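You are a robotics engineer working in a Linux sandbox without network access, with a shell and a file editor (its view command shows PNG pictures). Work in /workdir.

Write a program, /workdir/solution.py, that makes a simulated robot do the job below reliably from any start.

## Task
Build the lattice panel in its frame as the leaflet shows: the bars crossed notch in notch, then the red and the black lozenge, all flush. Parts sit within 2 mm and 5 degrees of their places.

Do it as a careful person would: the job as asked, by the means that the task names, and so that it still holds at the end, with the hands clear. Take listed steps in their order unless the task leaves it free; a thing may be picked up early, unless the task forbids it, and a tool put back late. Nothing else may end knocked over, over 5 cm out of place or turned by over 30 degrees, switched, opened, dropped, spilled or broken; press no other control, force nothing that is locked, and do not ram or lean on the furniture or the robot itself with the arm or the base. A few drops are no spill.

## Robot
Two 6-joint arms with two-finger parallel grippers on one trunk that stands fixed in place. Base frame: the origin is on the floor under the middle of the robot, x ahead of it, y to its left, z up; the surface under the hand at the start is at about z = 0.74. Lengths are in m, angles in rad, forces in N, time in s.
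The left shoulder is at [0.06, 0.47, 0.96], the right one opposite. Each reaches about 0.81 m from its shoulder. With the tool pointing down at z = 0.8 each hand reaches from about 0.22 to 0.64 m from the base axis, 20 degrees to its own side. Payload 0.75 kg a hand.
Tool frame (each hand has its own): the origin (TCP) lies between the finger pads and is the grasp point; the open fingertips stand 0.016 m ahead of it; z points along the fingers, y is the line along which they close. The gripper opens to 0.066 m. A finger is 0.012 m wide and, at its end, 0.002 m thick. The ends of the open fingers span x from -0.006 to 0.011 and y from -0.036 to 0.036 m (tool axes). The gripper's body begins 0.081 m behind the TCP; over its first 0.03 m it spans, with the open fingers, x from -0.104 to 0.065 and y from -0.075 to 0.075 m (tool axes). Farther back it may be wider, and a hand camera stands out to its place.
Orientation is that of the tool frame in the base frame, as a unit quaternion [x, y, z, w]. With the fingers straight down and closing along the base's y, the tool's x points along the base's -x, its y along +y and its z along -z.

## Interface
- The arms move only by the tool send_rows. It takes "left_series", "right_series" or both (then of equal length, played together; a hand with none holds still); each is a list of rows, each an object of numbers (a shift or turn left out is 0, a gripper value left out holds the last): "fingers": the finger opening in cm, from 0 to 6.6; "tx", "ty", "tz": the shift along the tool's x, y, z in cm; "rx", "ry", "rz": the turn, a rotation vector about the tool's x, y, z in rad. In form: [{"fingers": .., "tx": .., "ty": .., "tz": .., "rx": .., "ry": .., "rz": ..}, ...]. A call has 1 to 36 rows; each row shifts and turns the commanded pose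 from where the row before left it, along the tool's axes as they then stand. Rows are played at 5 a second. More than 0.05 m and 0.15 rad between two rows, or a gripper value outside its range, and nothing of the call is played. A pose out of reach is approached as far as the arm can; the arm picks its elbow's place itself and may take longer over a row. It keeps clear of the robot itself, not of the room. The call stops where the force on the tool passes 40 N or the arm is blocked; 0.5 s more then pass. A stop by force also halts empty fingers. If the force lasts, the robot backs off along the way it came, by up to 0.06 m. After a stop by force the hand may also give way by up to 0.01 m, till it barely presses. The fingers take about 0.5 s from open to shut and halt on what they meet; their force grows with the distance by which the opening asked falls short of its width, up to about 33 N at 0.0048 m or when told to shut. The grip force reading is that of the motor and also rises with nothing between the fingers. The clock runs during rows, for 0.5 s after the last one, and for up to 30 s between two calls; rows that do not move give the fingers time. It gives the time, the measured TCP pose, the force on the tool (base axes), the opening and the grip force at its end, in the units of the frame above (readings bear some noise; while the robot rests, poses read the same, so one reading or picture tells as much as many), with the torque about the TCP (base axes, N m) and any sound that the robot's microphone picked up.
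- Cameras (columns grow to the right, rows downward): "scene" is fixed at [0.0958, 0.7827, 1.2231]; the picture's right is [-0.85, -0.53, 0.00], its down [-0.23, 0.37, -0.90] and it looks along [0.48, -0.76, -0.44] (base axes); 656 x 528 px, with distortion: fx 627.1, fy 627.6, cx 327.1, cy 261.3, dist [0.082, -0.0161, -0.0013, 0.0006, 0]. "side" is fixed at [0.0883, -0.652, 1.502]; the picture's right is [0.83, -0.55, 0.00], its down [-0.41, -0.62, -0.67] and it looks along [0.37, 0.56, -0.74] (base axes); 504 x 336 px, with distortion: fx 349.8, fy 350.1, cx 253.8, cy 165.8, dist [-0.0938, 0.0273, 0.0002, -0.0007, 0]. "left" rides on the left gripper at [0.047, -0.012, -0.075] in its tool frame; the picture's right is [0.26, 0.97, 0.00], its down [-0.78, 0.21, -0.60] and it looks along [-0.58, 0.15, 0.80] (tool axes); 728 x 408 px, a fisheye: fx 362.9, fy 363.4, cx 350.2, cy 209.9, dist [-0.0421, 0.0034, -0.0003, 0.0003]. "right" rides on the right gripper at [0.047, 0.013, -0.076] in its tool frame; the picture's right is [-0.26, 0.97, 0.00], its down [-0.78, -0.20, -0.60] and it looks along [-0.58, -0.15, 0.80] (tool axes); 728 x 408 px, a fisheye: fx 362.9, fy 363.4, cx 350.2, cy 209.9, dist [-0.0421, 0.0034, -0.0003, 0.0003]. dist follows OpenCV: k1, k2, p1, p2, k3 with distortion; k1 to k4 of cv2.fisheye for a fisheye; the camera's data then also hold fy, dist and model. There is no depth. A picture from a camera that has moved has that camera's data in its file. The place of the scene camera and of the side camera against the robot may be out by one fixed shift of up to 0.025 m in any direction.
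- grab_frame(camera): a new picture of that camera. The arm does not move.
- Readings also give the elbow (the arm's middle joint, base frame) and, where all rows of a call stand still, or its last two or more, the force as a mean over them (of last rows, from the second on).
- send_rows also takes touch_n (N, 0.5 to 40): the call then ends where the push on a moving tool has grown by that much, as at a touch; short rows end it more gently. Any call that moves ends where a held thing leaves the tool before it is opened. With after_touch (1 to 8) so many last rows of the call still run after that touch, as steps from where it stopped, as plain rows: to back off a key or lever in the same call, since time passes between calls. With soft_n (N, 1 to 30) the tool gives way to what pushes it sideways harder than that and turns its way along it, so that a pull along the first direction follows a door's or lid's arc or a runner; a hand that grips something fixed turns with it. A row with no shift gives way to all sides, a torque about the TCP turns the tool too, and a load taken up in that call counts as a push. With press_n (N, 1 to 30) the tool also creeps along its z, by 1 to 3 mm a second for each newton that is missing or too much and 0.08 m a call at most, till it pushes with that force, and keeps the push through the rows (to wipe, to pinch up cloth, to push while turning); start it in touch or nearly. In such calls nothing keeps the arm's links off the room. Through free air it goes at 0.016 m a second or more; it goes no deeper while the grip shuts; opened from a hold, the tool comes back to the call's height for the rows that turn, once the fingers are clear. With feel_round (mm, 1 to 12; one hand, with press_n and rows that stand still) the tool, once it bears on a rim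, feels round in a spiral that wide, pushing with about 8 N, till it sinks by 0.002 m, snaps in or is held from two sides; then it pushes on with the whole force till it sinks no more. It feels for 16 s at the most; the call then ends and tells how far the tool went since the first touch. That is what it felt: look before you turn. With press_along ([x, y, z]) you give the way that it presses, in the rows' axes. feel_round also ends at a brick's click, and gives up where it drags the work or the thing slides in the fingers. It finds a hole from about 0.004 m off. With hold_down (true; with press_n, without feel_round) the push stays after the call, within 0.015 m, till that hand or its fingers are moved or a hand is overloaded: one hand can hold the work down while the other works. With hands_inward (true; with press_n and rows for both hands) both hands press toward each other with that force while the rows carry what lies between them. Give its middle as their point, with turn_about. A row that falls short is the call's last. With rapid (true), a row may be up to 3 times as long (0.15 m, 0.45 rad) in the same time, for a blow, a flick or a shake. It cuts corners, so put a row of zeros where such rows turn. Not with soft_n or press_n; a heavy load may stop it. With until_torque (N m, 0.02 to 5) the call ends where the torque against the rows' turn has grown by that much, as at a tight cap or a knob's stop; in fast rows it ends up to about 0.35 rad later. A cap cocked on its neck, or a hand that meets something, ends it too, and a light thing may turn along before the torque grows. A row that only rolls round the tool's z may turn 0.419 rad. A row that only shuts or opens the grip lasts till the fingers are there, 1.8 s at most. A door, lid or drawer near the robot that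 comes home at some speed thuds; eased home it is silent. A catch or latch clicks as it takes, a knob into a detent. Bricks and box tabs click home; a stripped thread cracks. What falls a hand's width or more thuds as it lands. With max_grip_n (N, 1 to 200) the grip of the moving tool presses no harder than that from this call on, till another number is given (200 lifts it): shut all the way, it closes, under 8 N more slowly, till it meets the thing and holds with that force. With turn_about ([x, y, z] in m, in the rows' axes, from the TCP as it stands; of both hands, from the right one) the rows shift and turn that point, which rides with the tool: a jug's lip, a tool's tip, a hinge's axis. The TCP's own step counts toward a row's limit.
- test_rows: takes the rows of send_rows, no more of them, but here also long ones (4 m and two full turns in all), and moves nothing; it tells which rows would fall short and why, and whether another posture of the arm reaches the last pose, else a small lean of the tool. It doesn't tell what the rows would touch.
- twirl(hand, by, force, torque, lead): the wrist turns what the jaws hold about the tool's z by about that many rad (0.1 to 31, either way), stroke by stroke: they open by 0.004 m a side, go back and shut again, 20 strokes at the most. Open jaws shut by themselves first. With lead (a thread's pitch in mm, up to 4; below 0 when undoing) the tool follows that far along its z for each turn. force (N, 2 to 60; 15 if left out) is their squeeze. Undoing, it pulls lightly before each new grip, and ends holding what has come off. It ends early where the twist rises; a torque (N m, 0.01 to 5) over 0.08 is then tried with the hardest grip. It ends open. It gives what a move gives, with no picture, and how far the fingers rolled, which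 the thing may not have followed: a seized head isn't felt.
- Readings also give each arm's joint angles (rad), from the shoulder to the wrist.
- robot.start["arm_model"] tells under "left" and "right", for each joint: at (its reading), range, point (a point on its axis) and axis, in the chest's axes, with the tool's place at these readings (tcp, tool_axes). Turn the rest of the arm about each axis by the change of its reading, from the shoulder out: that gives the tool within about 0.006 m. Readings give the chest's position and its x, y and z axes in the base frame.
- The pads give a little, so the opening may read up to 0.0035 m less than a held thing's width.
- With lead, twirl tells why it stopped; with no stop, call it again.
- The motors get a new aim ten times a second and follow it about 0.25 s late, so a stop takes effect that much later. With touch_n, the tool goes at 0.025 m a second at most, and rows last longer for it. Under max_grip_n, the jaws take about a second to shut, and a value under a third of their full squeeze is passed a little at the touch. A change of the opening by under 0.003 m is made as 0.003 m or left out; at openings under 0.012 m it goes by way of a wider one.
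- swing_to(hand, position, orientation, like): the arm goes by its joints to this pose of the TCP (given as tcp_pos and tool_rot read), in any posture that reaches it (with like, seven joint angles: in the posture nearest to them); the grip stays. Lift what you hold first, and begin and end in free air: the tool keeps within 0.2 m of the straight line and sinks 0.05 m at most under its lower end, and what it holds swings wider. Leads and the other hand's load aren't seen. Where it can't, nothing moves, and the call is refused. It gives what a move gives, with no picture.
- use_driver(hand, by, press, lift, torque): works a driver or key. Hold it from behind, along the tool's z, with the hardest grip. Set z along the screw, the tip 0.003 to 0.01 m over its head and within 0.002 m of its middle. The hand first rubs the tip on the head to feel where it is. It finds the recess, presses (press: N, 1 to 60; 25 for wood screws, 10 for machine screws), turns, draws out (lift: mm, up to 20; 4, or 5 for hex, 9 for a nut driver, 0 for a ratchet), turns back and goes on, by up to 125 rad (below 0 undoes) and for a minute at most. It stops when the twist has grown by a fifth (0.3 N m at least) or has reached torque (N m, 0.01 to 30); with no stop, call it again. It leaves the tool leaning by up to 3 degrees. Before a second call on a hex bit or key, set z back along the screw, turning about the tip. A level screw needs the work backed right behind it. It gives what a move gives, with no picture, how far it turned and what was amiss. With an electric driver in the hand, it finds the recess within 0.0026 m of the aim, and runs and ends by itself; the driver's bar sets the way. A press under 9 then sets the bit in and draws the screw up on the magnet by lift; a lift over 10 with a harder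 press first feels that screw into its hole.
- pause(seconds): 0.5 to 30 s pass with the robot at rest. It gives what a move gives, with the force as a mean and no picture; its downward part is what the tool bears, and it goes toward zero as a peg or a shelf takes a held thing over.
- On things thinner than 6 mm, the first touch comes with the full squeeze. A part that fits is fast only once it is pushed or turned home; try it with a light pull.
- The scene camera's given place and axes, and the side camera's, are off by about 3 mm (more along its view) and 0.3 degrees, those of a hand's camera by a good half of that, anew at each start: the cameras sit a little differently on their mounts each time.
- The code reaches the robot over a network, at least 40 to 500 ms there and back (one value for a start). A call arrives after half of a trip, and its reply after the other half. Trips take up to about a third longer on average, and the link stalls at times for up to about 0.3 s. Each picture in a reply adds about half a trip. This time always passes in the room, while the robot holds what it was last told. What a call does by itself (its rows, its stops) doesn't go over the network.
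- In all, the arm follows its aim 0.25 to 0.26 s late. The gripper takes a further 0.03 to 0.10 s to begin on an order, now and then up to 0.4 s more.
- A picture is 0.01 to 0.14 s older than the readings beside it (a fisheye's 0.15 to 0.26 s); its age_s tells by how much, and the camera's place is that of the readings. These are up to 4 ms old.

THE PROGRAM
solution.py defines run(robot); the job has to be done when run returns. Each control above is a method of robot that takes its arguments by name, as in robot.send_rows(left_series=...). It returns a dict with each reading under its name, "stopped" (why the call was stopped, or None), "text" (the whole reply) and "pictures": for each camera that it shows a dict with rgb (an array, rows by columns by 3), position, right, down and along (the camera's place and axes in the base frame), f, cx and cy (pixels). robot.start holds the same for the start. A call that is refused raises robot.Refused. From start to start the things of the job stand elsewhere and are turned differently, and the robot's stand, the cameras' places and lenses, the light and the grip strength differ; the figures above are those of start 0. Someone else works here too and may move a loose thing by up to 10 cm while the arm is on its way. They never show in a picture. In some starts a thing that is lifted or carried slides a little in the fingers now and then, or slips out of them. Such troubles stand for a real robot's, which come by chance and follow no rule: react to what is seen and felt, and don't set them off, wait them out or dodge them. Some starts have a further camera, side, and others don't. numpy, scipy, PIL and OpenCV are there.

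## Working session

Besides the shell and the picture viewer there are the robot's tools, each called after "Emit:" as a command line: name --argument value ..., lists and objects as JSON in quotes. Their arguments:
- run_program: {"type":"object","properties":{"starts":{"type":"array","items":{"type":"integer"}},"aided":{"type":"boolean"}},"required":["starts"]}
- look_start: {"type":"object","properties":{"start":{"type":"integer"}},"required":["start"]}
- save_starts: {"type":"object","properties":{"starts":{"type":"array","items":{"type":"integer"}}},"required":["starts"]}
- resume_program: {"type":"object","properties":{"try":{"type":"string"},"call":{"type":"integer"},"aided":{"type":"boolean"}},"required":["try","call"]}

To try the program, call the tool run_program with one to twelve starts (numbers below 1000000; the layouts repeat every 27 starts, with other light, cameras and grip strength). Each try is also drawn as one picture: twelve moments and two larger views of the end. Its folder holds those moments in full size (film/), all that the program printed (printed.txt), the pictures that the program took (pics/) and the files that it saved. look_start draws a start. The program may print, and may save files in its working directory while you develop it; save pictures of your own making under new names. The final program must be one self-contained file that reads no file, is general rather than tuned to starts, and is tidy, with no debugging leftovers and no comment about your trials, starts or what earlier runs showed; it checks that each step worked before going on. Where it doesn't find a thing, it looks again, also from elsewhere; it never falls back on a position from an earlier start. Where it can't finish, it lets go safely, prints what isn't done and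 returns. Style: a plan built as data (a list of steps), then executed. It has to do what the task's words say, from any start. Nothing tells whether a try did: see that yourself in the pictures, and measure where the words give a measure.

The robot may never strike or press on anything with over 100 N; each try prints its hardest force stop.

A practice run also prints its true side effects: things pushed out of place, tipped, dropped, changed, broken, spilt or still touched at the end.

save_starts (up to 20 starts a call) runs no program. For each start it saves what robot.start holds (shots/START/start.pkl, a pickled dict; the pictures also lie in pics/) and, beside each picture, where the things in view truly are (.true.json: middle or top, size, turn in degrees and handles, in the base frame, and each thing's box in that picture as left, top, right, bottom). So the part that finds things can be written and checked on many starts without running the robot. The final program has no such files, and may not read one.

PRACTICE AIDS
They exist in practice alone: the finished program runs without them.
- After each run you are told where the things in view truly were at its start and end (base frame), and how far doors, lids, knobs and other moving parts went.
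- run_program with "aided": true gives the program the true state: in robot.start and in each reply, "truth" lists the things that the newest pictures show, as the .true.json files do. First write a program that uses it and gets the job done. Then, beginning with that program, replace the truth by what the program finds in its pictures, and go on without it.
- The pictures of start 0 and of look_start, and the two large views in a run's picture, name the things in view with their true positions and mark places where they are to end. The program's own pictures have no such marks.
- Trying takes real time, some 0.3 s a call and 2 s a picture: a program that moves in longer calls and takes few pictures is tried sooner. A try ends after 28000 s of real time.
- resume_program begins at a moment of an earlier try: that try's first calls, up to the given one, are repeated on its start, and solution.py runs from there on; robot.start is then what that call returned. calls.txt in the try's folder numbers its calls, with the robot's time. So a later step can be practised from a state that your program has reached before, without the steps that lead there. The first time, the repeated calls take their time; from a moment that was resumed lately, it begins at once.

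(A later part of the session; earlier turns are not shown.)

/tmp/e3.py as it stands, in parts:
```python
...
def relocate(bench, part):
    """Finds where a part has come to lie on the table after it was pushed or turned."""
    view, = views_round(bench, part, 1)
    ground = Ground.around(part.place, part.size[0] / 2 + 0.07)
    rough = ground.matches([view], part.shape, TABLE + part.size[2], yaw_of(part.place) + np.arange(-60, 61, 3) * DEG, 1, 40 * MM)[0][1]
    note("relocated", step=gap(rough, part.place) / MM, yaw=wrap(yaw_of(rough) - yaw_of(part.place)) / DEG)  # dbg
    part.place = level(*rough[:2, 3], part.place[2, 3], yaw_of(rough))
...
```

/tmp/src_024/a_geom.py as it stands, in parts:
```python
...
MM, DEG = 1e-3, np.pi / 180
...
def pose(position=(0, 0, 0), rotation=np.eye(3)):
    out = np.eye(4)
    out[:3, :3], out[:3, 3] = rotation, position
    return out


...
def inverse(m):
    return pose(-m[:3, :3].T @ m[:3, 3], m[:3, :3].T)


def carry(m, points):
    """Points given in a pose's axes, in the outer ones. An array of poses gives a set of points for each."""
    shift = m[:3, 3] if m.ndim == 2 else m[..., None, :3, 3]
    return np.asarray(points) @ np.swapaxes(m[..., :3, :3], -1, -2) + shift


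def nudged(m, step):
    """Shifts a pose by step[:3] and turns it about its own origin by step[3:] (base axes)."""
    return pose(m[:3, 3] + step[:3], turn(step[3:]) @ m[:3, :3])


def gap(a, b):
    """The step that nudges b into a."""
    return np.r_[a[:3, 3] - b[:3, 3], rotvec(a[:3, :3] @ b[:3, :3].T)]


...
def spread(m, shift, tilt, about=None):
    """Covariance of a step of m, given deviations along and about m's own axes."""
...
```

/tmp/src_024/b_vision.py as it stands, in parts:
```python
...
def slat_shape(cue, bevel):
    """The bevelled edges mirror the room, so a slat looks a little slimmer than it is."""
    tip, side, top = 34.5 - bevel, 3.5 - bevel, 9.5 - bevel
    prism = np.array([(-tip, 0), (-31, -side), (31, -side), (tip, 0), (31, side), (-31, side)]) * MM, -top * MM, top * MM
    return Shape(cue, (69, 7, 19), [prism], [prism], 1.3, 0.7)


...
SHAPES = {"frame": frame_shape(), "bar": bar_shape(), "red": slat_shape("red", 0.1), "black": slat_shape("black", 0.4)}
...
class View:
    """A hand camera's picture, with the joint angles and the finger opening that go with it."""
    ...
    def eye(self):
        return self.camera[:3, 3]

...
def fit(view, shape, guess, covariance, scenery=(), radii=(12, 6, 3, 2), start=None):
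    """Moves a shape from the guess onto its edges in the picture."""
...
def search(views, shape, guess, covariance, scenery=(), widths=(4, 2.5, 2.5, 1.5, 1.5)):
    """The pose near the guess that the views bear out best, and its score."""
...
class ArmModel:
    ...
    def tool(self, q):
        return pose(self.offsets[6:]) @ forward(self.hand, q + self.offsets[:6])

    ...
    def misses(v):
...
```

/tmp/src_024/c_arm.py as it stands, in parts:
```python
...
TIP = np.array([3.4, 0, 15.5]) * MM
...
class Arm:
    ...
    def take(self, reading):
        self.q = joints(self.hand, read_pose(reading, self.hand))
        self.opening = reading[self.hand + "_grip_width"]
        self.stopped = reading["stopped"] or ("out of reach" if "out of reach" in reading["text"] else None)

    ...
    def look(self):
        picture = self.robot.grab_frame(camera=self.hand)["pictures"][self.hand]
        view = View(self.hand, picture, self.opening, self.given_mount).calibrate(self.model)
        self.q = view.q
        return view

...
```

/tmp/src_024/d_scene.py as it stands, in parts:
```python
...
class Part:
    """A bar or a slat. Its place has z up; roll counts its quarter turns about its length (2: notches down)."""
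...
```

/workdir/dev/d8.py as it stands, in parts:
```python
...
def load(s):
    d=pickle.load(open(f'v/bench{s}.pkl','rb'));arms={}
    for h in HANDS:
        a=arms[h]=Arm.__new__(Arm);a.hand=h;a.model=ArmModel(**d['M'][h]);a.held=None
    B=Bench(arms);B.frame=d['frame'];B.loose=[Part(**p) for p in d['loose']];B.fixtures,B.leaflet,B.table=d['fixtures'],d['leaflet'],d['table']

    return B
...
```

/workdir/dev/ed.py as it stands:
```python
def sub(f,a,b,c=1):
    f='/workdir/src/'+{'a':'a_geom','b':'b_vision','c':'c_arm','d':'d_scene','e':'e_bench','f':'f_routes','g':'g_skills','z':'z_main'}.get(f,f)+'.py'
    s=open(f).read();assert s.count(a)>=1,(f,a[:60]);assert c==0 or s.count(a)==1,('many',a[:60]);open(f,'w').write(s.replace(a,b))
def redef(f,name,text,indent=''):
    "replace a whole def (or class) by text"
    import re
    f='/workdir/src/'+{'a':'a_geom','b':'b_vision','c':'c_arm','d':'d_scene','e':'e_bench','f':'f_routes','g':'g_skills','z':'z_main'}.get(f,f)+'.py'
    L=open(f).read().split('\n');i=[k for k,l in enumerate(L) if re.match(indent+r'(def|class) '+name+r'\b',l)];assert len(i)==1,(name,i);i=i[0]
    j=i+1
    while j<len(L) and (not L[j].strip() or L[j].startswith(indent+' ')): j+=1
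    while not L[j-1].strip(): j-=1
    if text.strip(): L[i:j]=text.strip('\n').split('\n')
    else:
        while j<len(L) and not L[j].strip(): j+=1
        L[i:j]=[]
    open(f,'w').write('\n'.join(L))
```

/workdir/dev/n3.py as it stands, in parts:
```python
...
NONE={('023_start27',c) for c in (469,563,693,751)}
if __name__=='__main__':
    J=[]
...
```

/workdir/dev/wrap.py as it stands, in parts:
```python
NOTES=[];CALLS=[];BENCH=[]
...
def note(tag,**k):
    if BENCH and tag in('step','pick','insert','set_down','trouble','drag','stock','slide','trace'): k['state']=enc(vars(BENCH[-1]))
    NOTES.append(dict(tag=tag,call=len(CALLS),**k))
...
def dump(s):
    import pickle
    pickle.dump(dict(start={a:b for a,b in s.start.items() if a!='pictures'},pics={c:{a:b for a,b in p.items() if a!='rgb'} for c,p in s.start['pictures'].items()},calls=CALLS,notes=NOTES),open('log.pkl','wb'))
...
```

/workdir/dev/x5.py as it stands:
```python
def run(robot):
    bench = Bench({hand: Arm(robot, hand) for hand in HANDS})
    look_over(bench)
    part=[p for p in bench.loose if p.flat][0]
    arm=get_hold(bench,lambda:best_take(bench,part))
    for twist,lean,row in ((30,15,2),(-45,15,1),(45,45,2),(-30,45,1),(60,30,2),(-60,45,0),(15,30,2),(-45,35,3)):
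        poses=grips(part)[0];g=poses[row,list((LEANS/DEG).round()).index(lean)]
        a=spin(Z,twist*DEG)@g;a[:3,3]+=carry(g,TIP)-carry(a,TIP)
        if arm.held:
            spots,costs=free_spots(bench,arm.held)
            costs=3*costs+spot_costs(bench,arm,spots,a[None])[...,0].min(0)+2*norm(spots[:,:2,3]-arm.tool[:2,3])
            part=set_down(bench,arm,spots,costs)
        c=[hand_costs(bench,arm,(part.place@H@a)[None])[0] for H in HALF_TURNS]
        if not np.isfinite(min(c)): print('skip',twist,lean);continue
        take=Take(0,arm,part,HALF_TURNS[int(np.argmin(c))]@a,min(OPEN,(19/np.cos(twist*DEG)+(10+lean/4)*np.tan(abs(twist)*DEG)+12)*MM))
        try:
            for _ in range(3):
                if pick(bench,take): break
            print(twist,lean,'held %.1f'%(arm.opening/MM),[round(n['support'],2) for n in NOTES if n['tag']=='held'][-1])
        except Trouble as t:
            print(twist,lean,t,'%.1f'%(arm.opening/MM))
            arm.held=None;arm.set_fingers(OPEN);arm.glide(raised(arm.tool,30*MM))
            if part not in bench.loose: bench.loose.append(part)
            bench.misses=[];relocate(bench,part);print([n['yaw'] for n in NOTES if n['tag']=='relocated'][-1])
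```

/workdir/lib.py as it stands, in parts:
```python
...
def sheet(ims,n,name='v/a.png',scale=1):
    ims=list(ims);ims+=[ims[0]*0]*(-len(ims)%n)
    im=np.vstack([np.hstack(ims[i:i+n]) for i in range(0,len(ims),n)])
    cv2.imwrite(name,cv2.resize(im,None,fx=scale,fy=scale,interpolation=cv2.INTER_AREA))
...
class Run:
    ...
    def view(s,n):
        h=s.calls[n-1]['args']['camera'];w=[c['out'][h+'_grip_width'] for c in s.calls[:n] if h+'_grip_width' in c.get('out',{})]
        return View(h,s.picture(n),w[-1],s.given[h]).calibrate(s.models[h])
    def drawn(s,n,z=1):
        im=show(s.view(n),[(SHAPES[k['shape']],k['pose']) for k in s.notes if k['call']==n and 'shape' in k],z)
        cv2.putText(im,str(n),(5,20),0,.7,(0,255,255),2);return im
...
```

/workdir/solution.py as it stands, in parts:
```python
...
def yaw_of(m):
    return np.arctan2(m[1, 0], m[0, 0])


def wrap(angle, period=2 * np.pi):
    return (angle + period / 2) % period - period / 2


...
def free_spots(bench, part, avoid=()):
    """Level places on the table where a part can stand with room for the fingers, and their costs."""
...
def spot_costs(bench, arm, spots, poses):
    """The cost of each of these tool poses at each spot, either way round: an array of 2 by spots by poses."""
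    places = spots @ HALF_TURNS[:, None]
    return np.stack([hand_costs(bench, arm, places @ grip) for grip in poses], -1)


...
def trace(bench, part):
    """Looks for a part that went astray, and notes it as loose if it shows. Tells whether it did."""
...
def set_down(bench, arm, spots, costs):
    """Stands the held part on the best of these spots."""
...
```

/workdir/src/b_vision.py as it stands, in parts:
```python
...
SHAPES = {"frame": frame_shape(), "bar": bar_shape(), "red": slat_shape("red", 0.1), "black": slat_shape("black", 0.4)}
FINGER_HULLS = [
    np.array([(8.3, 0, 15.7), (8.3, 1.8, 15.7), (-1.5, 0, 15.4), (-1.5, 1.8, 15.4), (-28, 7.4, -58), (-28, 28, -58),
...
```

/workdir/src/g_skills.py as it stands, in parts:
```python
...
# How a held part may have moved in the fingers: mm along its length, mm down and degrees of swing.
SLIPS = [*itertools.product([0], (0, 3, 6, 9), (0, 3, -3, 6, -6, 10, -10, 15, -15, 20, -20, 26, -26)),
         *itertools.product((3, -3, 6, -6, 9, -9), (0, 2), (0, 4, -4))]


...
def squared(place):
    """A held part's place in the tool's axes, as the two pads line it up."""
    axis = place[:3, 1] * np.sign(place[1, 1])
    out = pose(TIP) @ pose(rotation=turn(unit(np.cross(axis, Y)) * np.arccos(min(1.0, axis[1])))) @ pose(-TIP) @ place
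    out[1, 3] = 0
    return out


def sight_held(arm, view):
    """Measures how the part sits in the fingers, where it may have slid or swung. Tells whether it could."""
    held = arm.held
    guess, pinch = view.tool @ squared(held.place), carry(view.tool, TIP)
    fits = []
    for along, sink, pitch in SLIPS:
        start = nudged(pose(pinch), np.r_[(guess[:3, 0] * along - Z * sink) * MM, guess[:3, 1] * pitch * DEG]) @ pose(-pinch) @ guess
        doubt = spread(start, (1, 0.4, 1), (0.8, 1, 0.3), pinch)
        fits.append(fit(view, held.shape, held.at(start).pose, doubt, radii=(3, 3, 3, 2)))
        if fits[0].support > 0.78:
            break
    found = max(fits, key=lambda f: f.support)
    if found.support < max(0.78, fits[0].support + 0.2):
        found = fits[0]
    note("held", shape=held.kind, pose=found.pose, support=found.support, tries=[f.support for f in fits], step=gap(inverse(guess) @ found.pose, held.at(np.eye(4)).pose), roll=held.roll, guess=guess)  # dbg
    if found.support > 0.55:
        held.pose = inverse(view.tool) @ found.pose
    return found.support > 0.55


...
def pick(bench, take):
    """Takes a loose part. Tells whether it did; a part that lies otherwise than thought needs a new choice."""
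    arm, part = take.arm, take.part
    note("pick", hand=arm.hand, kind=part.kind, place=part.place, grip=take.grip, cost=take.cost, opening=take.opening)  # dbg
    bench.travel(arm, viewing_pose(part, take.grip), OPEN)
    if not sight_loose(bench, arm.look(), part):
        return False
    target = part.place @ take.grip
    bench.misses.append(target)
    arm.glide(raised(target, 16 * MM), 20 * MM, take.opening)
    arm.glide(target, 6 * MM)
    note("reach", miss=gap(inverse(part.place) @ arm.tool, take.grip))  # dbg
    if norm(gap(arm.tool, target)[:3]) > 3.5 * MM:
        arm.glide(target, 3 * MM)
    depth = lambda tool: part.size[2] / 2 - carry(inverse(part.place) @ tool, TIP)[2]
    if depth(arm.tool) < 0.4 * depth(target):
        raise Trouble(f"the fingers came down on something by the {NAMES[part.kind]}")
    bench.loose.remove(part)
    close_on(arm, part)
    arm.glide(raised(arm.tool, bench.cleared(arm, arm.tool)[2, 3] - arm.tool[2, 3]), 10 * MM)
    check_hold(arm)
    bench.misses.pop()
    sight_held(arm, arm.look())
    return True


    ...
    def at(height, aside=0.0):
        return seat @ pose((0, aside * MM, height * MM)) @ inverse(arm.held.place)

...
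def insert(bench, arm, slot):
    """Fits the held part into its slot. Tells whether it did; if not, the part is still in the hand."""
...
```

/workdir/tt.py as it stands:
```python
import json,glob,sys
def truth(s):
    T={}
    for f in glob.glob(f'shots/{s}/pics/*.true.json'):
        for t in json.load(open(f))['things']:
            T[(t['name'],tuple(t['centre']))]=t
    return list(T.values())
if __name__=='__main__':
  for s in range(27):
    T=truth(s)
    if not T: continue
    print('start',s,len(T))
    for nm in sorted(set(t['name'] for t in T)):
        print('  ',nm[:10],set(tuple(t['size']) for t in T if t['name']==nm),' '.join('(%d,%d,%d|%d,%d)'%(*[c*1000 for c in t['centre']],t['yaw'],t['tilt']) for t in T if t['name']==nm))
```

View /workdir/v/a.png

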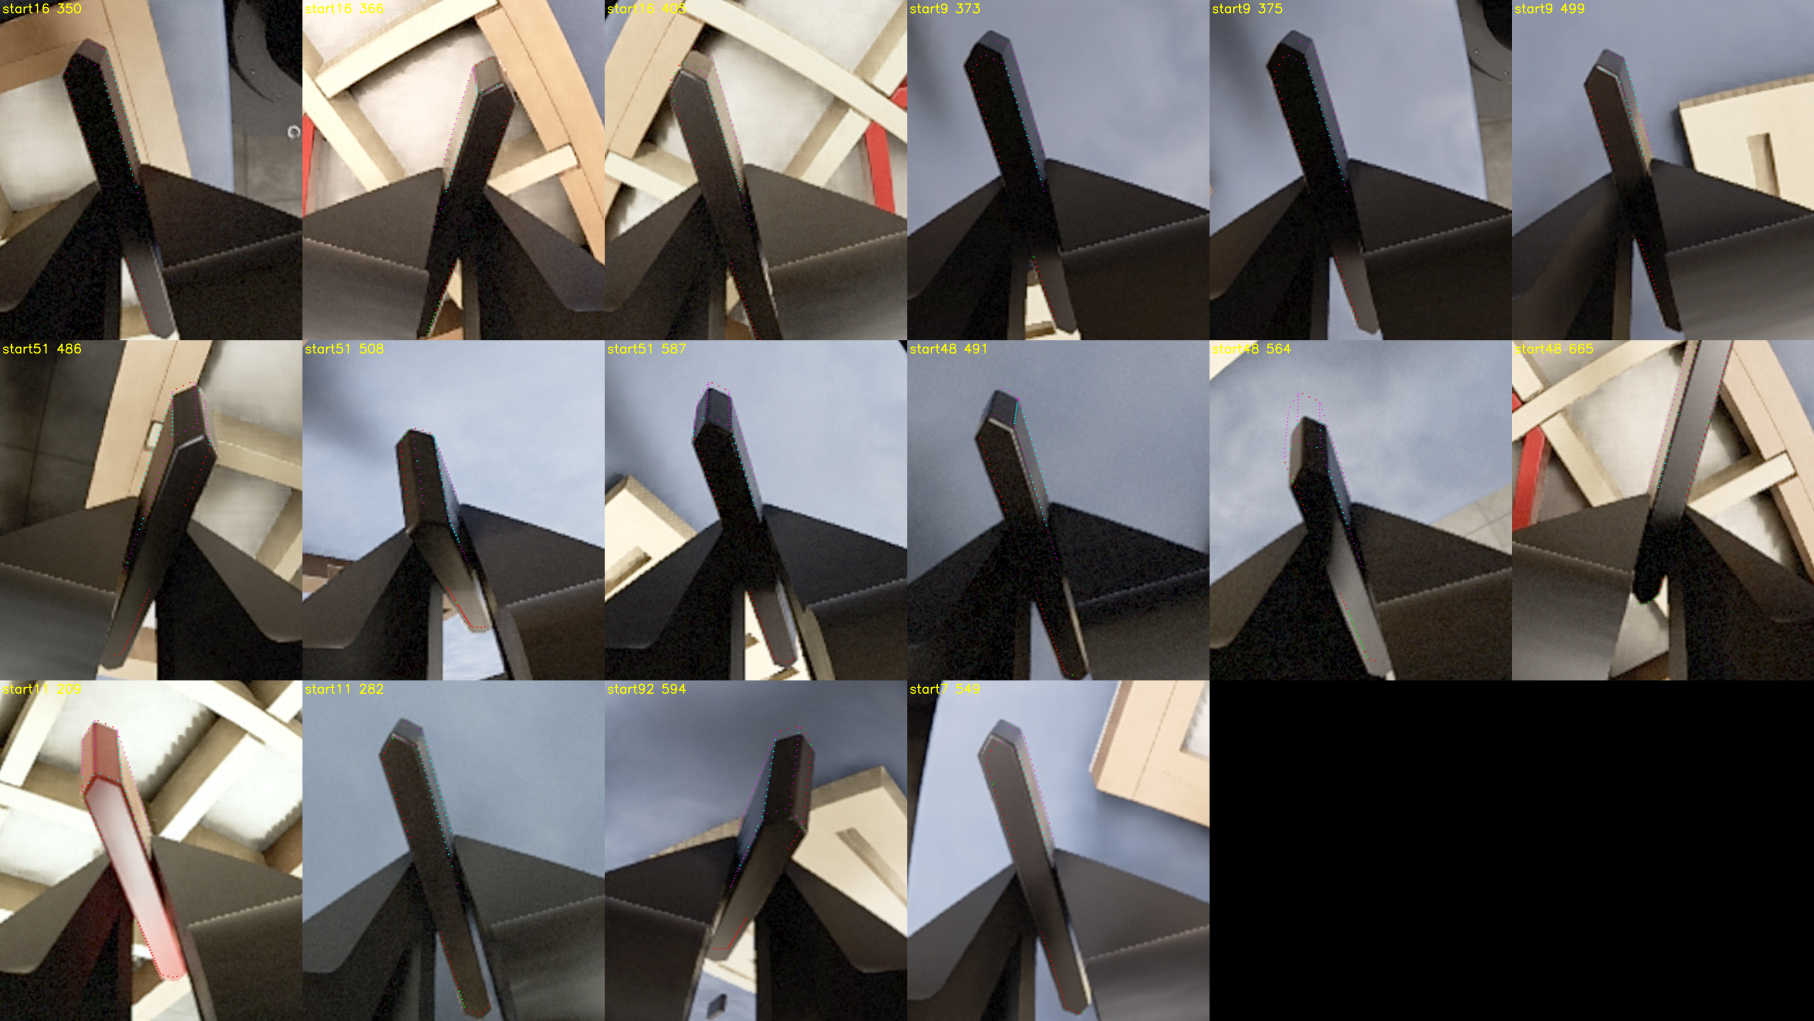

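```bash
cd /workdir && cat > dev/o5.py <<'EOF'
from lib import *
C=[]
if not os.path.exists('v/held.pkl'):
    for d in sorted(glob.glob('runs/02[024]_*')):
        R=Run(os.path.basename(d));k=0
        for n in R.notes:
            if n['tag'] in('pick','offered'): k+=1;first=None
            if n['tag']=='held' and n['shape']!='bar':
                v=R.view(n['call']);v.maps={}
                if first is None: first=inverse(v.tool)@n['guess']
                C.append(dict(run=d[5:],call=n['call'],hold=k,kind=n['shape'],roll=n['roll'],view=v,guess=v.tool@first,support=n['support']))
    pickle.dump([dict(c,view=vars(c['view'])) for c in C],open('v/held.pkl','wb'))
C=pickle.load(open('v/held.pkl','rb'))
for c in C:
    v=View.__new__(View);v.__dict__.update(c['view']);c['view']=v
def report(name,f,kinds=('black','red')):
    t=time.time();res={}
    for kind in kinds:
        L=[c for c in C if c['kind']==kind and c['roll']==0];S=[];G=[]
        for c in L:
            p,s=f(c);c['view'].maps={};S.append(s);G.append(gap(inverse(c['guess'])@p,np.eye(4))/np.r_[[MM]*3,[DEG]*3])
        S,G=np.array(S),np.array(G)
        P=np.array([G[i+1]-G[i] for i in range(len(L)-1) if (L[i]['run'],L[i]['hold'])==(L[i+1]['run'],L[i+1]['hold']) and min(S[i],S[i+1])>.55])
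        print('%-22s %-5s n=%d ok %.0f%% >.78 %.0f%% | med'%(name,kind,len(L),(S>.55).mean()*100,(S>.78).mean()*100),np.median(G[S>.55],0)[[0,1,2,4]],'p90',np.percentile(abs(G[S>.55]),90,0)[[0,1,2,4]],'pair p90',np.percentile(abs(P),90,0)[[0,2,4]],'%.0fs'%(time.time()-t))
        res[kind]=L,S,G
    return res
if __name__=='__main__':
    fat={'black':slat_shape('black',.1),'red':SHAPES['red']};mid={'black':slat_shape('black',.25),'red':SHAPES['red']}
    def plain(sh,radii=(3,3,3,2)):
        def f(c):
            v=c['view'];pinch=carry(v.tool,TIP);r=fit(v,sh[c['kind']],c['guess'],spread(c['guess'],(1,.4,1),(.8,1,.3),pinch),radii=radii);return r.pose,r.support
        return f
    def srch(sh,shift=(1.2,.4,1.2),tilt=(.8,2,.3)):
        def f(c):
            v=c['view'];pinch=carry(v.tool,TIP);d=spread(c['guess'],shift,tilt,pinch);s=sh[c['kind']]
            p,_=search([v],s,c['guess'],d,widths=(6,4,2.5))
            r=fit(v,s,c['guess'],d,radii=(3,3,2),start=p);return r.pose,r.support
        return f
    report('now',plain(SHAPES));report('fat',plain(fat),['black']);report('mid',plain(mid),['black'])
    report('search fat',srch(fat));report('search mid',srch(mid),['black']);report('search slim',srch(SHAPES),['black'])
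EOF
./r dev/o5.py
```

```text
now                    black n=528 ok 72% >.78 52% | med [-0.13 -0.01  0.17 -0.1 ] p90 [0.61 0.34 0.73 0.54] pair p90 [0.6  0.48 0.62] 21s
now                    red   n=291 ok 95% >.78 89% | med [-0.1   0.05  0.16  0.06] p90 [0.85 0.45 0.8  0.52] pair p90 [0.83 0.61 0.63] 32s
fat                    black n=528 ok 95% >.78 86% | med [-0.06  0.02  0.04  0.06] p90 [0.71 0.43 0.91 0.46] pair p90 [0.55 0.49 0.43] 20s
mid                    black n=528 ok 92% >.78 78% | med [-0.09  0.01  0.27 -0.02] p90 [0.64 0.37 0.79 0.5 ] pair p90 [0.57 0.48 0.5 ] 20s
search fat             black n=528 ok 97% >.78 89% | med [-0.14  0.02  0.05  0.14] p90 [1.13 0.43 1.21 1.15] pair p90 [0.91 0.67 1.15] 40s
search fat             red   n=291 ok 97% >.78 92% | med [-0.18  0.05  0.21  0.16] p90 [1.22 0.45 1.08 1.07] pair p90 [0.77 0.83 1.36] 62s
search mid             black n=528 ok 97% >.78 85% | med [-0.2   0.01  0.37  0.05] p90 [1.1  0.41 1.16 1.11] pair p90 [0.8  0.68 1.15] 36s
search slim            black n=528 ok 90% >.78 70% | med [-0.18 -0.06  0.33 -0.14] p90 [1.01 0.48 1.12 1.22] pair p90 [0.71 0.64 1.48] 32s
```

```bash
cd /workdir && cat > /tmp/e5.py <<'EOF'
import sys; sys.path.insert(0,'dev')
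from ed import *
sub('b','''FINGER_HULLS = [''','''HELD_SHAPES = {**SHAPES, "black": slat_shape("black", 0.1)}     # this close to the camera, the bevels show
FINGER_HULLS = [''')
sub('g','fits.append(fit(view, held.shape, held.at(start).pose','fits.append(fit(view, HELD_SHAPES[held.kind], held.at(start).pose')
EOF
python3 /tmp/e5.py; cat > dev/o6.py <<'EOF'
from o5 import *
class A: pass
rec=[];sight_held.__globals__['note']=lambda t,**k:rec.append(k)
out={}
for c in C:
    v=c['view'];a=A();a.held=Part(c['kind'],inverse(v.tool)@c['guess'],c['roll']);sight_held(a,v);k=rec[-1];v.maps={}
    out.setdefault((c['run'],c['hold'],c['kind'][:2]+str(c['roll'])),[]).append((c['call'],k['tries'][0]*100,k['support']*100,k['step'][0]/MM,k['step'][2]/MM,k['step'][4]/DEG))
for key,L in out.items():
    if any(l[2]<56 or max(map(abs,l[3:]))>2.5 for l in L): print(key[0],key[2],' '.join('%d:%.0f>%.0f(%.0f,%.0f|%.0f)'%l for l in L))
EOF
cd dev && PYTHONPATH=/workdir:/workdir/dev python3 -c "import os;os.chdir('/workdir');exec(open('dev/o6.py').read())"
```

```text
Traceback (most recent call last):
  File "<string>", line 1, in <module>
    import os;os.chdir('/workdir');exec(open('dev/o6.py').read())
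                                   ~~~~^^^^^^^^^^^^^^^^^^^^^^^^^^
  File "<string>", line 1, in <module>
    import os;os.chdir('/workdir');exec(open('dev/o6.py').read())
    ^^^^^^^^^^^^^^^^
  File "/workdir/dev/o5.py", line 1, in <module>
    from lib import *
  File "/workdir/lib.py", line 2, in <module>
    for _f in sorted(glob.glob('/workdir/src/[a-y]_*.py')): exec(compile(open(_f).read(),_f,'exec'))
                                                            ~~~~^^^^^^^^^^^^^^^^^^^^^^^^^^^^^^^^^^^^
  File "/workdir/src/a_geom.py", line 11, in <module>
    import cv2
ModuleNotFoundError: No module named 'cv2'
```

```bash
cd /workdir && ./r dev/o6.py
```

```text
020_start1 bl0 614:78>78(0,-0|0) 616:76>100(-0,-1|3)
020_start1 bl0 704:69>69(-0,-1|-1) 706:26>92(-0,-4|0)
020_start19 re0 244:54>100(-3,0|0) 246:56>96(-3,0|0) 259:26>26(0,-0|0) 261:9>9(-0,0|-0)
020_start19 bl0 404:59>59(0,-0|1) 406:65>100(-6,-1|3) 419:33>33(-0,-0|0) 432:27>81(-1,-9|26) 445:22>22(0,0|-0)
020_start19 bl0 477:38>38(-0,0|-0) 479:13>13(-1,0|-0)
020_start19 bl0 537:59>80(3,0|-0) 539:59>59(-1,0|-0)
020_start19 bl0 613:61>61(-0,0|0) 616:18>18(-0,0|0)
020_start20 re0 252:86>86(1,1|-0) 254:29>29(1,1|0) 267:20>20(-0,-0|-0)
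020_start20 re1 301:55>100(6,-0|3) 303:61>98(6,-1|4)
020_start20 bl0 364:74>95(-1,-0|-6) 366:88>88(0,-1|0)
020_start20 bl0 402:97>97(-0,1|-0) 404:36>36(-0,0|0)
020_start20 bl0 421:65>95(-3,1|0) 423:63>88(-3,1|-0)
020_start22 re0 159:74>100(3,-0|4) 161:72>97(3,-2|-3)
020_start22 re0 245:100>100(-1,-1|0) 247:45>45(-1,-0|0)
020_start22 bl1 526:56>100(6,-0|3) 528:86>86(1,1|-0)
020_start22 bl0 536:81>81(0,0|0) 539:38>38(0,1|0)
020_start8 bl0 328:67>90(-3,1|-0) 330:71>71(0,0|-0)
022_start10 re0 244:98>98(-0,-1|0) 246:24>96(0,-6|3)
022_start10 bl0 355:100>100(0,-1|0) 357:8>100(0,-4|0)
022_start10 bl0 375:42>100(3,-3|1) 377:24>82(3,-3|1)
022_start10 bl0 450:84>84(1,-0|1) 452:33>33(1,0|0)
022_start11 re0 207:89>89(-0,0|0) 209:16>16(0,0|-0)
022_start12 bl0 359:3>100(-2,-2|-0) 361:97>97(0,-1|0) 374:74>100(-0,-3|3)
022_start16 re0 193:100>100(-0,0|-0) 195:76>100(-0,1|-3)
022_start16 re1 265:87>87(1,1|-0) 267:76>98(6,-1|3)
022_start4 re0 197:46>89(0,-5|0) 199:11>100(-2,-0|0)
022_start4 bl0 323:58>97(1,-3|-3) 325:22>97(-0,-3|-3)
022_start4 bl0 590:18>18(-0,0|0) 592:64>84(-3,0|0)
022_start7 re0 210:70>94(-1,-2|3) 212:39>97(-1,-3|1)
022_start7 bl0 302:91>91(-1,-1|0) 304:33>94(0,-3|1)
022_start9 re0 193:68>89(-0,-2|-3) 195:84>84(0,-1|0)
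022_start9 re0 248:70>95(-3,1|0) 250:100>100(-1,-0|-0)
024_start48 bl0 564:64>88(5,1|-1) 566:79>79(0,1|0) 579:79>79(-0,-0|-1) 592:82>82(-0,0|-1)
024_start48 bl0 628:83>83(-0,0|0) 630:47>80(6,-1|3)
024_start51 re0 205:36>84(-0,-3|10) 207:100>100(0,1|0)
024_start51 bl0 383:93>93(1,2|0) 385:58>89(-0,-0|6)
024_start51 bl1 459:50>98(6,-1|4) 461:48>94(6,-1|4)
024_start51 bl0 506:69>69(-0,1|-0) 508:62>88(0,-4|10)
024_start52 bl0 642:100>100(0,-1|0) 644:46>97(2,-3|0)
024_start57 re0 502:28>98(-1,0|7) 504:45>94(-1,-0|9)
024_start57 bl0 543:70>97(-1,0|-3) 545:86>86(-1,-0|-0)
024_start60 re0 412:100>100(-0,-0|-0) 414:9>100(0,-3|0)
024_start60 bl1 629:27>27(-0,-0|-0) 631:100>100(-0,1|-1)
024_start60 bl0 712:72>72(0,-1|1) 714:33>92(0,-4|-2) 729:24>92(0,-4|-3)
024_start60 bl0 770:83>83(1,-0|0) 772:52>52(0,-0|0)
024_start68 re0 452:90>90(-1,-0|-0) 454:76>100(-1,-1|-3)
024_start80 re1 405:73>98(9,-3|4) 407:73>100(7,-1|5)
024_start92 re0 520:100>100(-0,1|0) 523:0>88(-0,1|3)
```

```bash
cd /workdir && cat > /tmp/e6.py <<'EOF'
import sys; sys.path.insert(0,'dev')
from ed import *
sub('g','''SLIPS = [*itertools.product([0], (0, 3, 6, 9), (0, 3, -3, 6, -6, 10, -10, 15, -15, 20, -20, 26, -26)),
         *itertools.product((3, -3, 6, -6, 9, -9), (0, 2), (0, 4, -4))]
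''','''NUDGES = [(0, 0, 0), (0, -1.2, 0), (0, 1.2, 0), (-1.2, 0, 0), (1.2, 0, 0)]
SLIPS = list(itertools.product([0], (0, 3, 6, 9), (0, 3, -3, 6, -6, 10, -10, 15, -15, 20, -20, 26, -26)))
SHIFTS = list(itertools.product((3, -3, 6, -6), (-1, 1), [0]))
''')
redef('g','sight_held','''
def sight_held(arm, view, moves=SLIPS):
    """Measures how the part sits in the fingers, where it may have slid or swung. Tells whether it could."""
    held = arm.held
    guess, pinch = view.tool @ squared(held.place), carry(view.tool, TIP)

    def fit_after(along, sink, pitch):
        start = nudged(pose(pinch), np.r_[(guess[:3, 0] * along - Z * sink) * MM, guess[:3, 1] * pitch * DEG]) @ pose(-pinch) @ guess
        doubt = spread(start, (1, 0.4, 1), (0.8, 1, 0.3), pinch)
        return fit(view, HELD_SHAPES[held.kind], held.at(start).pose, doubt, radii=(3, 3, 3, 2))

    found = fit_after(*NUDGES[0])
    first = found.support  # dbg
    for group, lead in ((NUDGES[1:], 0.1), (moves, 0.2)):
        if found.support < 0.78:
            other = max((fit_after(*move) for move in group), key=lambda option: option.support)
            found = other if other.support > max(0.78, found.support + lead) else found
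    note("held", shape=held.kind, pose=found.pose, support=found.support, tries=[first], step=gap(inverse(guess) @ found.pose, held.at(np.eye(4)).pose), roll=held.roll, guess=guess)  # dbg
    if found.support > 0.55:
        held.pose = inverse(view.tool) @ found.pose
    return found.support > 0.55
''')
sub('g','''    bench.misses.pop()
    sight_held(arm, arm.look())''','''    bench.misses.pop()
    askew = abs(take.grip[1, 1]) < np.cos(10 * DEG)
    sight_held(arm, arm.look(), SLIPS + SHIFTS * int(askew))''')
EOF
python3 /tmp/e6.py; ./r dev/o6.py
```

```text
020_start1 bl0 704:69>69(-0,-1|-1) 706:26>92(-0,-4|0)
020_start19 re0 244:54>54(0,0|0) 246:56>56(-0,0|0) 259:26>26(0,-0|0) 261:9>9(-0,0|-0)
020_start19 bl0 404:59>59(0,-0|1) 406:65>65(-0,-0|0) 419:33>33(-0,-0|0) 432:27>81(-1,-9|26) 445:22>22(0,0|-0)
020_start19 bl0 477:38>38(-0,0|-0) 479:13>13(-1,0|-0)
020_start19 bl0 613:61>61(-0,0|0) 616:18>18(-0,0|0)
020_start20 re0 252:86>86(1,1|-0) 254:29>29(1,1|0) 267:20>20(-0,-0|-0)
020_start20 bl0 402:97>97(-0,1|-0) 404:36>36(-0,0|0)
020_start22 re0 245:100>100(-1,-1|0) 247:45>45(-1,-0|0)
020_start22 bl0 536:81>81(0,0|0) 539:38>38(0,1|0)
022_start10 re0 244:98>98(-0,-1|0) 246:24>96(0,-6|3)
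022_start10 bl0 355:100>100(0,-1|0) 357:8>100(0,-4|0)
022_start10 bl0 375:42>86(0,-2|1) 377:24>24(0,0|0)
022_start10 bl0 450:84>84(1,-0|1) 452:33>33(1,0|0)
022_start11 re0 207:89>89(-0,0|0) 209:16>16(0,0|-0)
022_start4 re0 197:46>89(0,-5|0) 199:11>100(-2,-0|-0)
022_start4 bl0 323:58>97(1,-3|-3) 325:22>100(0,-2|-0)
022_start4 bl0 590:18>18(-0,0|0) 592:64>84(-2,0|-0)
024_start48 bl0 628:83>83(-0,0|0) 630:47>47(0,-0|0)
024_start51 re0 205:36>84(-0,-3|10) 207:100>100(0,1|0)
024_start51 bl0 383:93>93(1,2|0) 385:58>89(-0,-0|6)
024_start51 bl0 506:69>69(-0,1|-0) 508:62>88(0,-4|10)
024_start57 re0 502:28>98(-1,0|7) 504:45>94(-1,-0|9)
024_start60 bl1 629:27>27(-0,-0|-0) 631:100>100(-0,1|-1)
024_start60 bl0 770:83>83(1,-0|0) 772:52>52(0,-0|0)
```

```bash
cd /workdir && python3 - <<'EOF'
s=open('dev/x5.py').read()
s=s.replace("            part=set_down(bench,arm,spots,costs)","            if not np.isfinite(costs+spot_costs(bench,arm,spots,inverse(arm.held.place)[None])[...,0]).any(): print('no spot',twist,lean);continue\n            part=set_down(bench,arm,spots,costs)")
s=s.replace("if part not in bench.loose: bench.loose.append(part)\n            bench.misses=[];relocate(bench,part);print([n['yaw'] for n in NOTES if n['tag']=='relocated'][-1])","if part in bench.loose: bench.loose.remove(part)\n            bench.misses=[];y=yaw_of(part.place);print(trace(bench,part),wrap(yaw_of(part.place)-y,np.pi)/DEG)")
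s=s.replace("((30,15,2),(-45,15,1),(45,45,2),(-30,45,1),(60,30,2),(-60,45,0),(15,30,2),(-45,35,3))","((45,45,2),(-30,45,1),(60,30,2),(-60,40,0),(-45,35,3),(45,35,1))")
s=s.replace("spots,costs=free_spots(bench,arm.held)","spots,costs=free_spots(bench,arm.held);bench.leaflet=bench.leaflet[:0]")
open('dev/x5.py','w').write(s)
EOF
cat src/[a-z]_*.py dev/x5.py dev/wrap.py > solution.py
```

```text
(no output)
```

Emit:
run_program --starts '[22,49,76]' --aided true

```text
start 22: the program ran to its end; ended at 419 s after 160 calls; force stops 0; side effects: none; picture: runs/026_start22/film.png
truly, at the start (base frame, m): lattice frame middle [0.468, 0.164, 0.752], turned -90.0 degrees; notched lattice bar middle [0.562, 0.527, 0.756], turned -3.0 degrees; notched lattice bar middle [0.56, 0.493, 0.756], turned -3.0 degrees; notched lattice bar middle [0.558, 0.459, 0.756], turned -3.0 degrees; notched lattice bar middle [0.556, 0.425, 0.756], turned -3.0 degrees; notched lattice bar middle [0.554, 0.391, 0.756], turned -3.0 degrees; notched lattice bar middle [0.552, 0.357, 0.756], turned -3.0 degrees; red lacquered slat middle [0.62, -0.069, 0.749], turned -115.0 degrees; red lacquered slat middle [0.37, -0.329, 0.749], turned 20.0 degrees; red lacquered slat middle [0.294, 0.043, 0.749], turned 65.0 degrees; red lacquered slat middle [0.316, -0.14, 0.749], turned -16.0 degrees; black lacquered slat middle [0.421, 0.0, 0.749], turned 169.0 degrees; black lacquered slat middle [0.318, -0.287, 0.749], turned 2.0 degrees; black lacquered slat middle [0.629, -0.322, 0.749], turned 56.0 degrees; black lacquered slat middle [0.443, -0.274, 0.743], turned 179.0 degrees; black lacquered slat middle [0.639, -0.183, 0.749], turned 111.0 degrees
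truly, at the end (base frame, m): lattice frame middle [0.468, 0.164, 0.752], turned -90.0 degrees; notched lattice bar middle [0.562, 0.527, 0.756], turned -3.0 degrees; notched lattice bar middle [0.56, 0.493, 0.756], turned -3.0 degrees; notched lattice bar middle [0.558, 0.459, 0.756], turned -3.0 degrees; notched lattice bar middle [0.556, 0.425, 0.756], turned -3.0 degrees; notched lattice bar middle [0.554, 0.391, 0.756], turned -3.0 degrees; notched lattice bar middle [0.552, 0.357, 0.756], turned -3.0 degrees; red lacquered slat middle [0.62, -0.069, 0.749], turned -115.0 degrees; red lacquered slat middle [0.37, -0.329, 0.749], turned 20.0 degrees; red lacquered slat middle [0.294, 0.043, 0.749], turned 65.0 degrees; red lacquered slat middle [0.316, -0.14, 0.749], turned -16.0 degrees; black lacquered slat middle [0.421, 0.0, 0.749], turned 169.0 degrees; black lacquered slat middle [0.318, -0.287, 0.749], turned 2.0 degrees; black lacquered slat middle [0.629, -0.322, 0.749], turned 56.0 degrees; black lacquered slat middle [0.55, -0.317, 0.743], turned -178.0 degrees; black lacquered slat middle [0.639, -0.183, 0.749], turned 111.0 degrees
no spot 45 45
no spot -30 45
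60 30 the fingers came down on something by the black slat 64.8
True 1.6548534522615457
-60 40 the fingers came down on something by the black slat 65.4
True 0.07761471608430508
-45 35 the fingers came down on something by the black slat 56.7
True -0.249130476116433
45 35 the fingers came down on something by the black slat 58.8
True 0.39546934786643606
real 738 cpu 124 calls 160

start 49: the program ran to its end; ended at 197 s after 76 calls; force stops 0; side effects: none; picture: runs/026_start49/film.png
truly, at the start (base frame, m): lattice frame middle [0.468, 0.164, 0.752], turned -90.0 degrees; notched lattice bar middle [0.562, 0.527, 0.756], turned -3.0 degrees; notched lattice bar middle [0.56, 0.493, 0.756], turned -3.0 degrees; notched lattice bar middle [0.558, 0.459, 0.756], turned -3.0 degrees; notched lattice bar middle [0.556, 0.425, 0.756], turned -3.0 degrees; notched lattice bar middle [0.554, 0.391, 0.756], turned -3.0 degrees; notched lattice bar middle [0.552, 0.357, 0.756], turned -3.0 degrees; red lacquered slat middle [0.62, -0.069, 0.749], turned -115.0 degrees; red lacquered slat middle [0.37, -0.329, 0.749], turned 20.0 degrees; red lacquered slat middle [0.294, 0.043, 0.749], turned 65.0 degrees; red lacquered slat middle [0.316, -0.14, 0.749], turned -16.0 degrees; black lacquered slat middle [0.421, 0.0, 0.749], turned 169.0 degrees; black lacquered slat middle [0.318, -0.287, 0.749], turned 2.0 degrees; black lacquered slat middle [0.629, -0.322, 0.749], turned 56.0 degrees; black lacquered slat middle [0.443, -0.274, 0.743], turned 179.0 degrees; black lacquered slat middle [0.639, -0.183, 0.749], turned 111.0 degrees
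truly, at the end (base frame, m): lattice frame middle [0.468, 0.164, 0.752], turned -90.0 degrees; notched lattice bar middle [0.562, 0.527, 0.756], turned -3.0 degrees; notched lattice bar middle [0.56, 0.493, 0.756], turned -3.0 degrees; notched lattice bar middle [0.558, 0.459, 0.756], turned -3.0 degrees; notched lattice bar middle [0.556, 0.425, 0.756], turned -3.0 degrees; notched lattice bar middle [0.554, 0.391, 0.756], turned -3.0 degrees; notched lattice bar middle [0.552, 0.357, 0.756], turned -3.0 degrees; red lacquered slat middle [0.62, -0.069, 0.749], turned -115.0 degrees; red lacquered slat middle [0.37, -0.329, 0.749], turned 20.0 degrees; red lacquered slat middle [0.294, 0.043, 0.749], turned 65.0 degrees; red lacquered slat middle [0.316, -0.14, 0.749], turned -16.0 degrees; black lacquered slat middle [0.421, 0.0, 0.749], turned 169.0 degrees; black lacquered slat middle [0.318, -0.287, 0.749], turned 2.0 degrees; black lacquered slat middle [0.629, -0.322, 0.749], turned 56.0 degrees; black lacquered slat middle [0.528, -0.276, 0.743], turned -171.0 degrees; black lacquered slat middle [0.639, -0.183, 0.749], turned 111.0 degrees
Traceback (most recent call last):
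  File "solution.py", line 2164, in run
    try: _run(r)
         ~~~~^^^
  File "solution.py", line 2098, in run
    arm=get_hold(bench,lambda:best_take(bench,part))
  File "solution.py", line 1960, in get_hold
    elif pick(bench, take):
         ~~~~^^^^^^^^^^^^^
  File "solution.py", line 1705, in pick
    raise Trouble(f"the fingers came down on something by the {NAMES[part.kind]}")
<run_path>.Trouble: the fingers came down on something by the black slat

real 394 cpu 63 calls 76

start 76: the program ran to its end; ended at 189 s after 76 calls; force stops 0; side effects: none; picture: runs/026_start76/film.png
truly, at the start (base frame, m): lattice frame middle [0.468, 0.164, 0.752], turned -90.0 degrees; notched lattice bar middle [0.562, 0.527, 0.756], turned -3.0 degrees; notched lattice bar middle [0.56, 0.493, 0.756], turned -3.0 degrees; notched lattice bar middle [0.558, 0.459, 0.756], turned -3.0 degrees; notched lattice bar middle [0.556, 0.425, 0.756], turned -3.0 degrees; notched lattice bar middle [0.554, 0.391, 0.756], turned -3.0 degrees; notched lattice bar middle [0.552, 0.357, 0.756], turned -3.0 degrees; red lacquered slat middle [0.62, -0.069, 0.749], turned -115.0 degrees; red lacquered slat middle [0.37, -0.329, 0.749], turned 20.0 degrees; red lacquered slat middle [0.294, 0.043, 0.749], turned 65.0 degrees; red lacquered slat middle [0.316, -0.14, 0.749], turned -16.0 degrees; black lacquered slat middle [0.421, 0.0, 0.749], turned 169.0 degrees; black lacquered slat middle [0.318, -0.287, 0.749], turned 2.0 degrees; black lacquered slat middle [0.629, -0.322, 0.749], turned 56.0 degrees; black lacquered slat middle [0.443, -0.274, 0.743], turned 179.0 degrees; black lacquered slat middle [0.639, -0.183, 0.749], turned 111.0 degrees
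truly, at the end (base frame, m): lattice frame middle [0.468, 0.164, 0.752], turned -90.0 degrees; notched lattice bar middle [0.562, 0.527, 0.756], turned -3.0 degrees; notched lattice bar middle [0.56, 0.493, 0.756], turned -3.0 degrees; notched lattice bar middle [0.558, 0.459, 0.756], turned -3.0 degrees; notched lattice bar middle [0.556, 0.425, 0.756], turned -3.0 degrees; notched lattice bar middle [0.554, 0.391, 0.756], turned -3.0 degrees; notched lattice bar middle [0.552, 0.357, 0.756], turned -3.0 degrees; red lacquered slat middle [0.62, -0.069, 0.749], turned -115.0 degrees; red lacquered slat middle [0.37, -0.329, 0.749], turned 20.0 degrees; red lacquered slat middle [0.294, 0.043, 0.749], turned 65.0 degrees; red lacquered slat middle [0.316, -0.14, 0.749], turned -16.0 degrees; black lacquered slat middle [0.421, 0.0, 0.749], turned 169.0 degrees; black lacquered slat middle [0.318, -0.287, 0.749], turned 2.0 degrees; black lacquered slat middle [0.629, -0.322, 0.749], turned 56.0 degrees; black lacquered slat middle [0.518, -0.267, 0.743], turned 178.0 degrees; black lacquered slat middle [0.639, -0.183, 0.749], turned 111.0 degrees
Traceback (most recent call last):
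  File "solution.py", line 2164, in run
    try: _run(r)
         ~~~~^^^
  File "solution.py", line 2098, in run
    arm=get_hold(bench,lambda:best_take(bench,part))
  File "solution.py", line 1960, in get_hold
    elif pick(bench, take):
         ~~~~^^^^^^^^^^^^^
  File "solution.py", line 1707, in pick
    close_on(arm, part)
    ~~~~~~~~^^^^^^^^^^^
  File "solution.py", line 1679, in close_on
    check_hold(arm)
    ~~~~~~~~~~^^^^^
  File "solution.py", line 1671, in check_hold
    raise Trouble(f"the {arm.hand} hand has no proper hold of the {NAMES[arm.held.kind]}")
<run_path>.Trouble: the right hand has no proper hold of the black slat

real 389 cpu 61 calls 76
```

```bash
cd /workdir && for s in 22 49 76; do echo $s; python3 dev/l1.py 026_start$s 45 $([ $s = 22 ] && echo 160 || echo 80) -f | grep -A1 -B0 "slide\|traced\|pick\|reach" | grep -v "^--\|strays" | cut -c1-150 | grep -v "follow.*w=6[56]\.[0-9] F=.*8[0-9][0-9]|" | head -24; done; python3 dev/l1.py 026_start49 46 49 -f; python3 dev/l1.py 026_start49 72 77 -f;python3 dev/l1.py 026_start76 70 77 -f; cat > dev/o1.py <<'EOF'
from lib import *
ims=[]
for run in ('026_start49','026_start76'):
    R=Run(run);ims+=[R.drawn(c) for c in R.shots[-3:]]
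sheet(ims,3,scale=.8)
EOF
./r dev/o1.py
```

```text
22
45 0s slide {'shift': array([ 46.6, -18.1,   0.1])}
46 93s follow right n=2 miss [-0.4 -1.2 -0.6 -0.1 -0.1  0.2] w=0.0 F=[-2.2 -1.4  1.1](404 -276 808|-89)
57 0s traced {'shape': 'black', 'support': np.float64(0.7537478931058512), 'roll': 1}
59 0s slide {'shift': array([ 48.4, -12.5,   1.2])}
60 141s follow right n=2 miss [ 0.   0.7 -0.4 -0.  -0.  -0.2] w=0.0 F=[-3.1 -1.4  0.4](444 -276 807|-90)
71 0s traced {'shape': 'black', 'support': np.float64(0.7460009270791141), 'roll': 1}
73 0s slide {'shift': array([49.6,  6.3,  0.5])}
74 197s follow right n=27 miss [ 1.  -0.   1.3  0.1 -0.3 -0.1] w=0.0 F=[ 4.1  2.2 -0.9](489 -282 810|-90)
85 0s traced {'shape': 'black', 'support': np.float64(0.7873027283904024), 'roll': 1}
85 0s pick right black (575 -275 744|0) tip [16.  -0.  -2.5] lean 0 cost 0.2 open 34
89 246s reach [ 0.2  0.1  1.5  0.1 -0.1  0.1]
91 250s follow right n=10 miss [ 0.   0.7 -1.1  0.1 -0.2  0.2] w=18.0 F=[ 0.8 -0.5 -2. ](595 -279 818|179)
100 260s pick right black (554 -318 743|0) tip [ 4.   0.  -2.5] lean 16 cost 0.0 open 66
104 269s reach [ 0.1 -0.5  5.1  0.1  0.2 -0.5]
105 271s follow right n=3 miss [ 0.6 -0.5  5.   0.2  0.1 -0.5] w=64.8 F=[-9.5 -3.  11.6](555 -324 761|-121)
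115 0s traced {'shape': 'black', 'support': np.float64(0.8270853125083442), 'roll': 1}
115 0s pick right black (554 -319 743|-179) tip [-18.   -0.   -2.5] lean 22 cost 0.0 open 66
119 312s reach [-0.9  0.2  5.2 -0.3  0.4  0.1]
120 313s follow right n=3 miss [ 0.9  0.   5.2  0.3 -0.4  0.2] w=65.4 F=[-5.  -3.1  9.7](578 -323 761|-59)
130 0s traced {'shape': 'black', 'support': np.float64(0.8276456416311531), 'roll': 1}
130 0s pick right black (554 -318 744|0) tip [16.  -0.  -2.5] lean 26 cost 0.0 open 58
134 357s reach [-0.3 -0.2  4.1  0.1 -0.1 -0.4]
135 358s follow right n=3 miss [-0.   0.   4.1  0.1 -0.2 -0.3] w=56.7 F=[-11.3  -3.7  11.6](564 -314 760|136)
145 0s traced {'shape': 'black', 'support': np.float64(0.8227230862421713), 'roll': 1}
49
45 0s slide {'shift': array([ 46.6, -18.2,  -0. ])}
46 100s follow right n=29 miss [ 1.5 -0.1  0.6 -0.1 -0.3  0.4] w=0.0 F=[-0.8 -1.1  0.3](408 -281 808|90)
57 0s traced {'shape': 'black', 'support': np.float64(0.7940053664847704), 'roll': 1}
59 0s slide {'shift': array([ 48.7, -11.1,   0.5])}
60 145s follow right n=2 miss [-0.  -0.6 -0.5 -0.4  0.1  0.1] w=0.0 F=[-3.3 -2.3  0.4](448 -279 807|-89)
71 0s traced {'shape': 'black', 'support': np.float64(0.7745557726132195), 'roll': 1}
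71 0s pick right black (532 -277 744|7) tip [27.   0.  -2.5] lean -14 cost 15.5 open 59
75 195s reach [ 1.   0.3  4.1  0.1 -0.5  0.2]
76 196s follow right n=3 miss [ 1.3  0.3  3.9  0.1 -0.1 -0.3] w=58.8 F=[-6.2 -3.7  4.3](563 -275 761|-36)
76
45 0s slide {'shift': array([ 46.8, -17.5,   0. ])}
46 92s follow right n=4 miss [ 1.6 -0.3  0.4 -0.  -0.2 -0. ] w=0.0 F=[ 2.9  1.7 -2. ](407 -273 809|-90)
57 0s traced {'shape': 'black', 'support': np.float64(0.7932494138803043), 'roll': 1}
59 0s slide {'shift': array([ 48.1, -13.7,   0.8])}
60 139s follow right n=2 miss [ 2.  -0.3  0.7 -0.1 -0.4  0. ] w=0.0 F=[-2.2 -1.2  0.5](451 -277 808|-89)
71 0s traced {'shape': 'black', 'support': np.float64(0.7794728227036539), 'roll': 1}
71 0s pick right black (534 -277 743|7) tip [27.  -0.  -2.5] lean -10 cost 13.5 open 59
75 187s reach [ 0.3  0.8  2.8 -0.   0.1  0.2]
46 100s follow right n=29 miss [ 1.5 -0.1  0.6 -0.1 -0.3  0.4] w=0.0 F=[-0.8 -1.1  0.3](408 -281 808|90)
47 104s follow right n=13 miss [-1.7 -0.   0.5  0.   0.6  0.1] w=0.0 F=[-2.  -1.6  8.5](405 -281 757|90)
48 108s follow right n=16 miss [ 0.4  0.4 -0.5  0.1  0.1  0.2] w=0.0 F=[-4.4 -1.1  1.3](453 -299 757|90)
49 110s follow right n=7 miss [ 2.1 -0.1  1.  -0.  -0.1 -0. ] w=0.0 F=[ 3.4  1.  -4. ](453 -298 783|90)
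49 110s trace {'kind': 'black'}
72 191s follow right n=14 miss [-0.1  0.5  0.4 -0.1 -0.3  0.1] w=65.6 F=[-8.3 -1.4 -1.2](576 -288 810|-36)
73 0s loose sup 0.69 score 0.00 [ 1.  -0.5 -0.1 -0.  -0.  -0. ] (1, 1)
74 193s follow right n=4 miss [-0.2 -0.3  0.1  0.  -0.1 -0.1] w=58.7 F=[ 8.6  2.6 -2. ](562 -275 773|-36)
75 195s follow right n=5 miss [ 0.9  0.3  4.1  0.2 -0.4  0.2] w=58.8 F=[-5.3 -2.3  4.8](563 -275 761|-36)
75 195s reach [ 1.   0.3  4.1  0.1 -0.5  0.2]
76 196s follow right n=3 miss [ 1.3  0.3  3.9  0.1 -0.1 -0.3] w=58.8 F=[-6.2 -3.7  4.3](563 -275 761|-36)
70 167s follow right n=28 miss [ 0.3  0.   0.5  0.1 -0.1  0.3] w=65.8 F=[ 2.  -0.1 -1. ](501 -367 848|-119)
71 0s strays {}
71 0s traced {'shape': 'black', 'support': np.float64(0.7794728227036539), 'roll': 1}
71 0s pick right black (534 -277 743|7) tip [27.  -0.  -2.5] lean -10 cost 13.5 open 59
72 184s follow right n=14 miss [ 0.7 -0.2  2.  -0.1 -0.3 -0. ] w=65.8 F=[-6.6 -1.9  0.2](573 -285 814|-37)
73 0s loose sup 0.62 score 0.00 [ 2.2 -0.   0.3  0.   0.   0.7] (1, 1)
74 186s follow right n=4 miss [ 0.3  0.9  0.2  0.1 -0.  -0.3] w=58.8 F=[-2.8 -0.6  1.5](563 -273 774|-36)
75 187s follow right n=5 miss [ 0.1  0.8  2.8 -0.   0.1  0.2] w=59.0 F=[-0.7  0.   7.6](563 -273 760|-36)
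75 187s reach [ 0.3  0.8  2.8 -0.   0.1  0.2]
```

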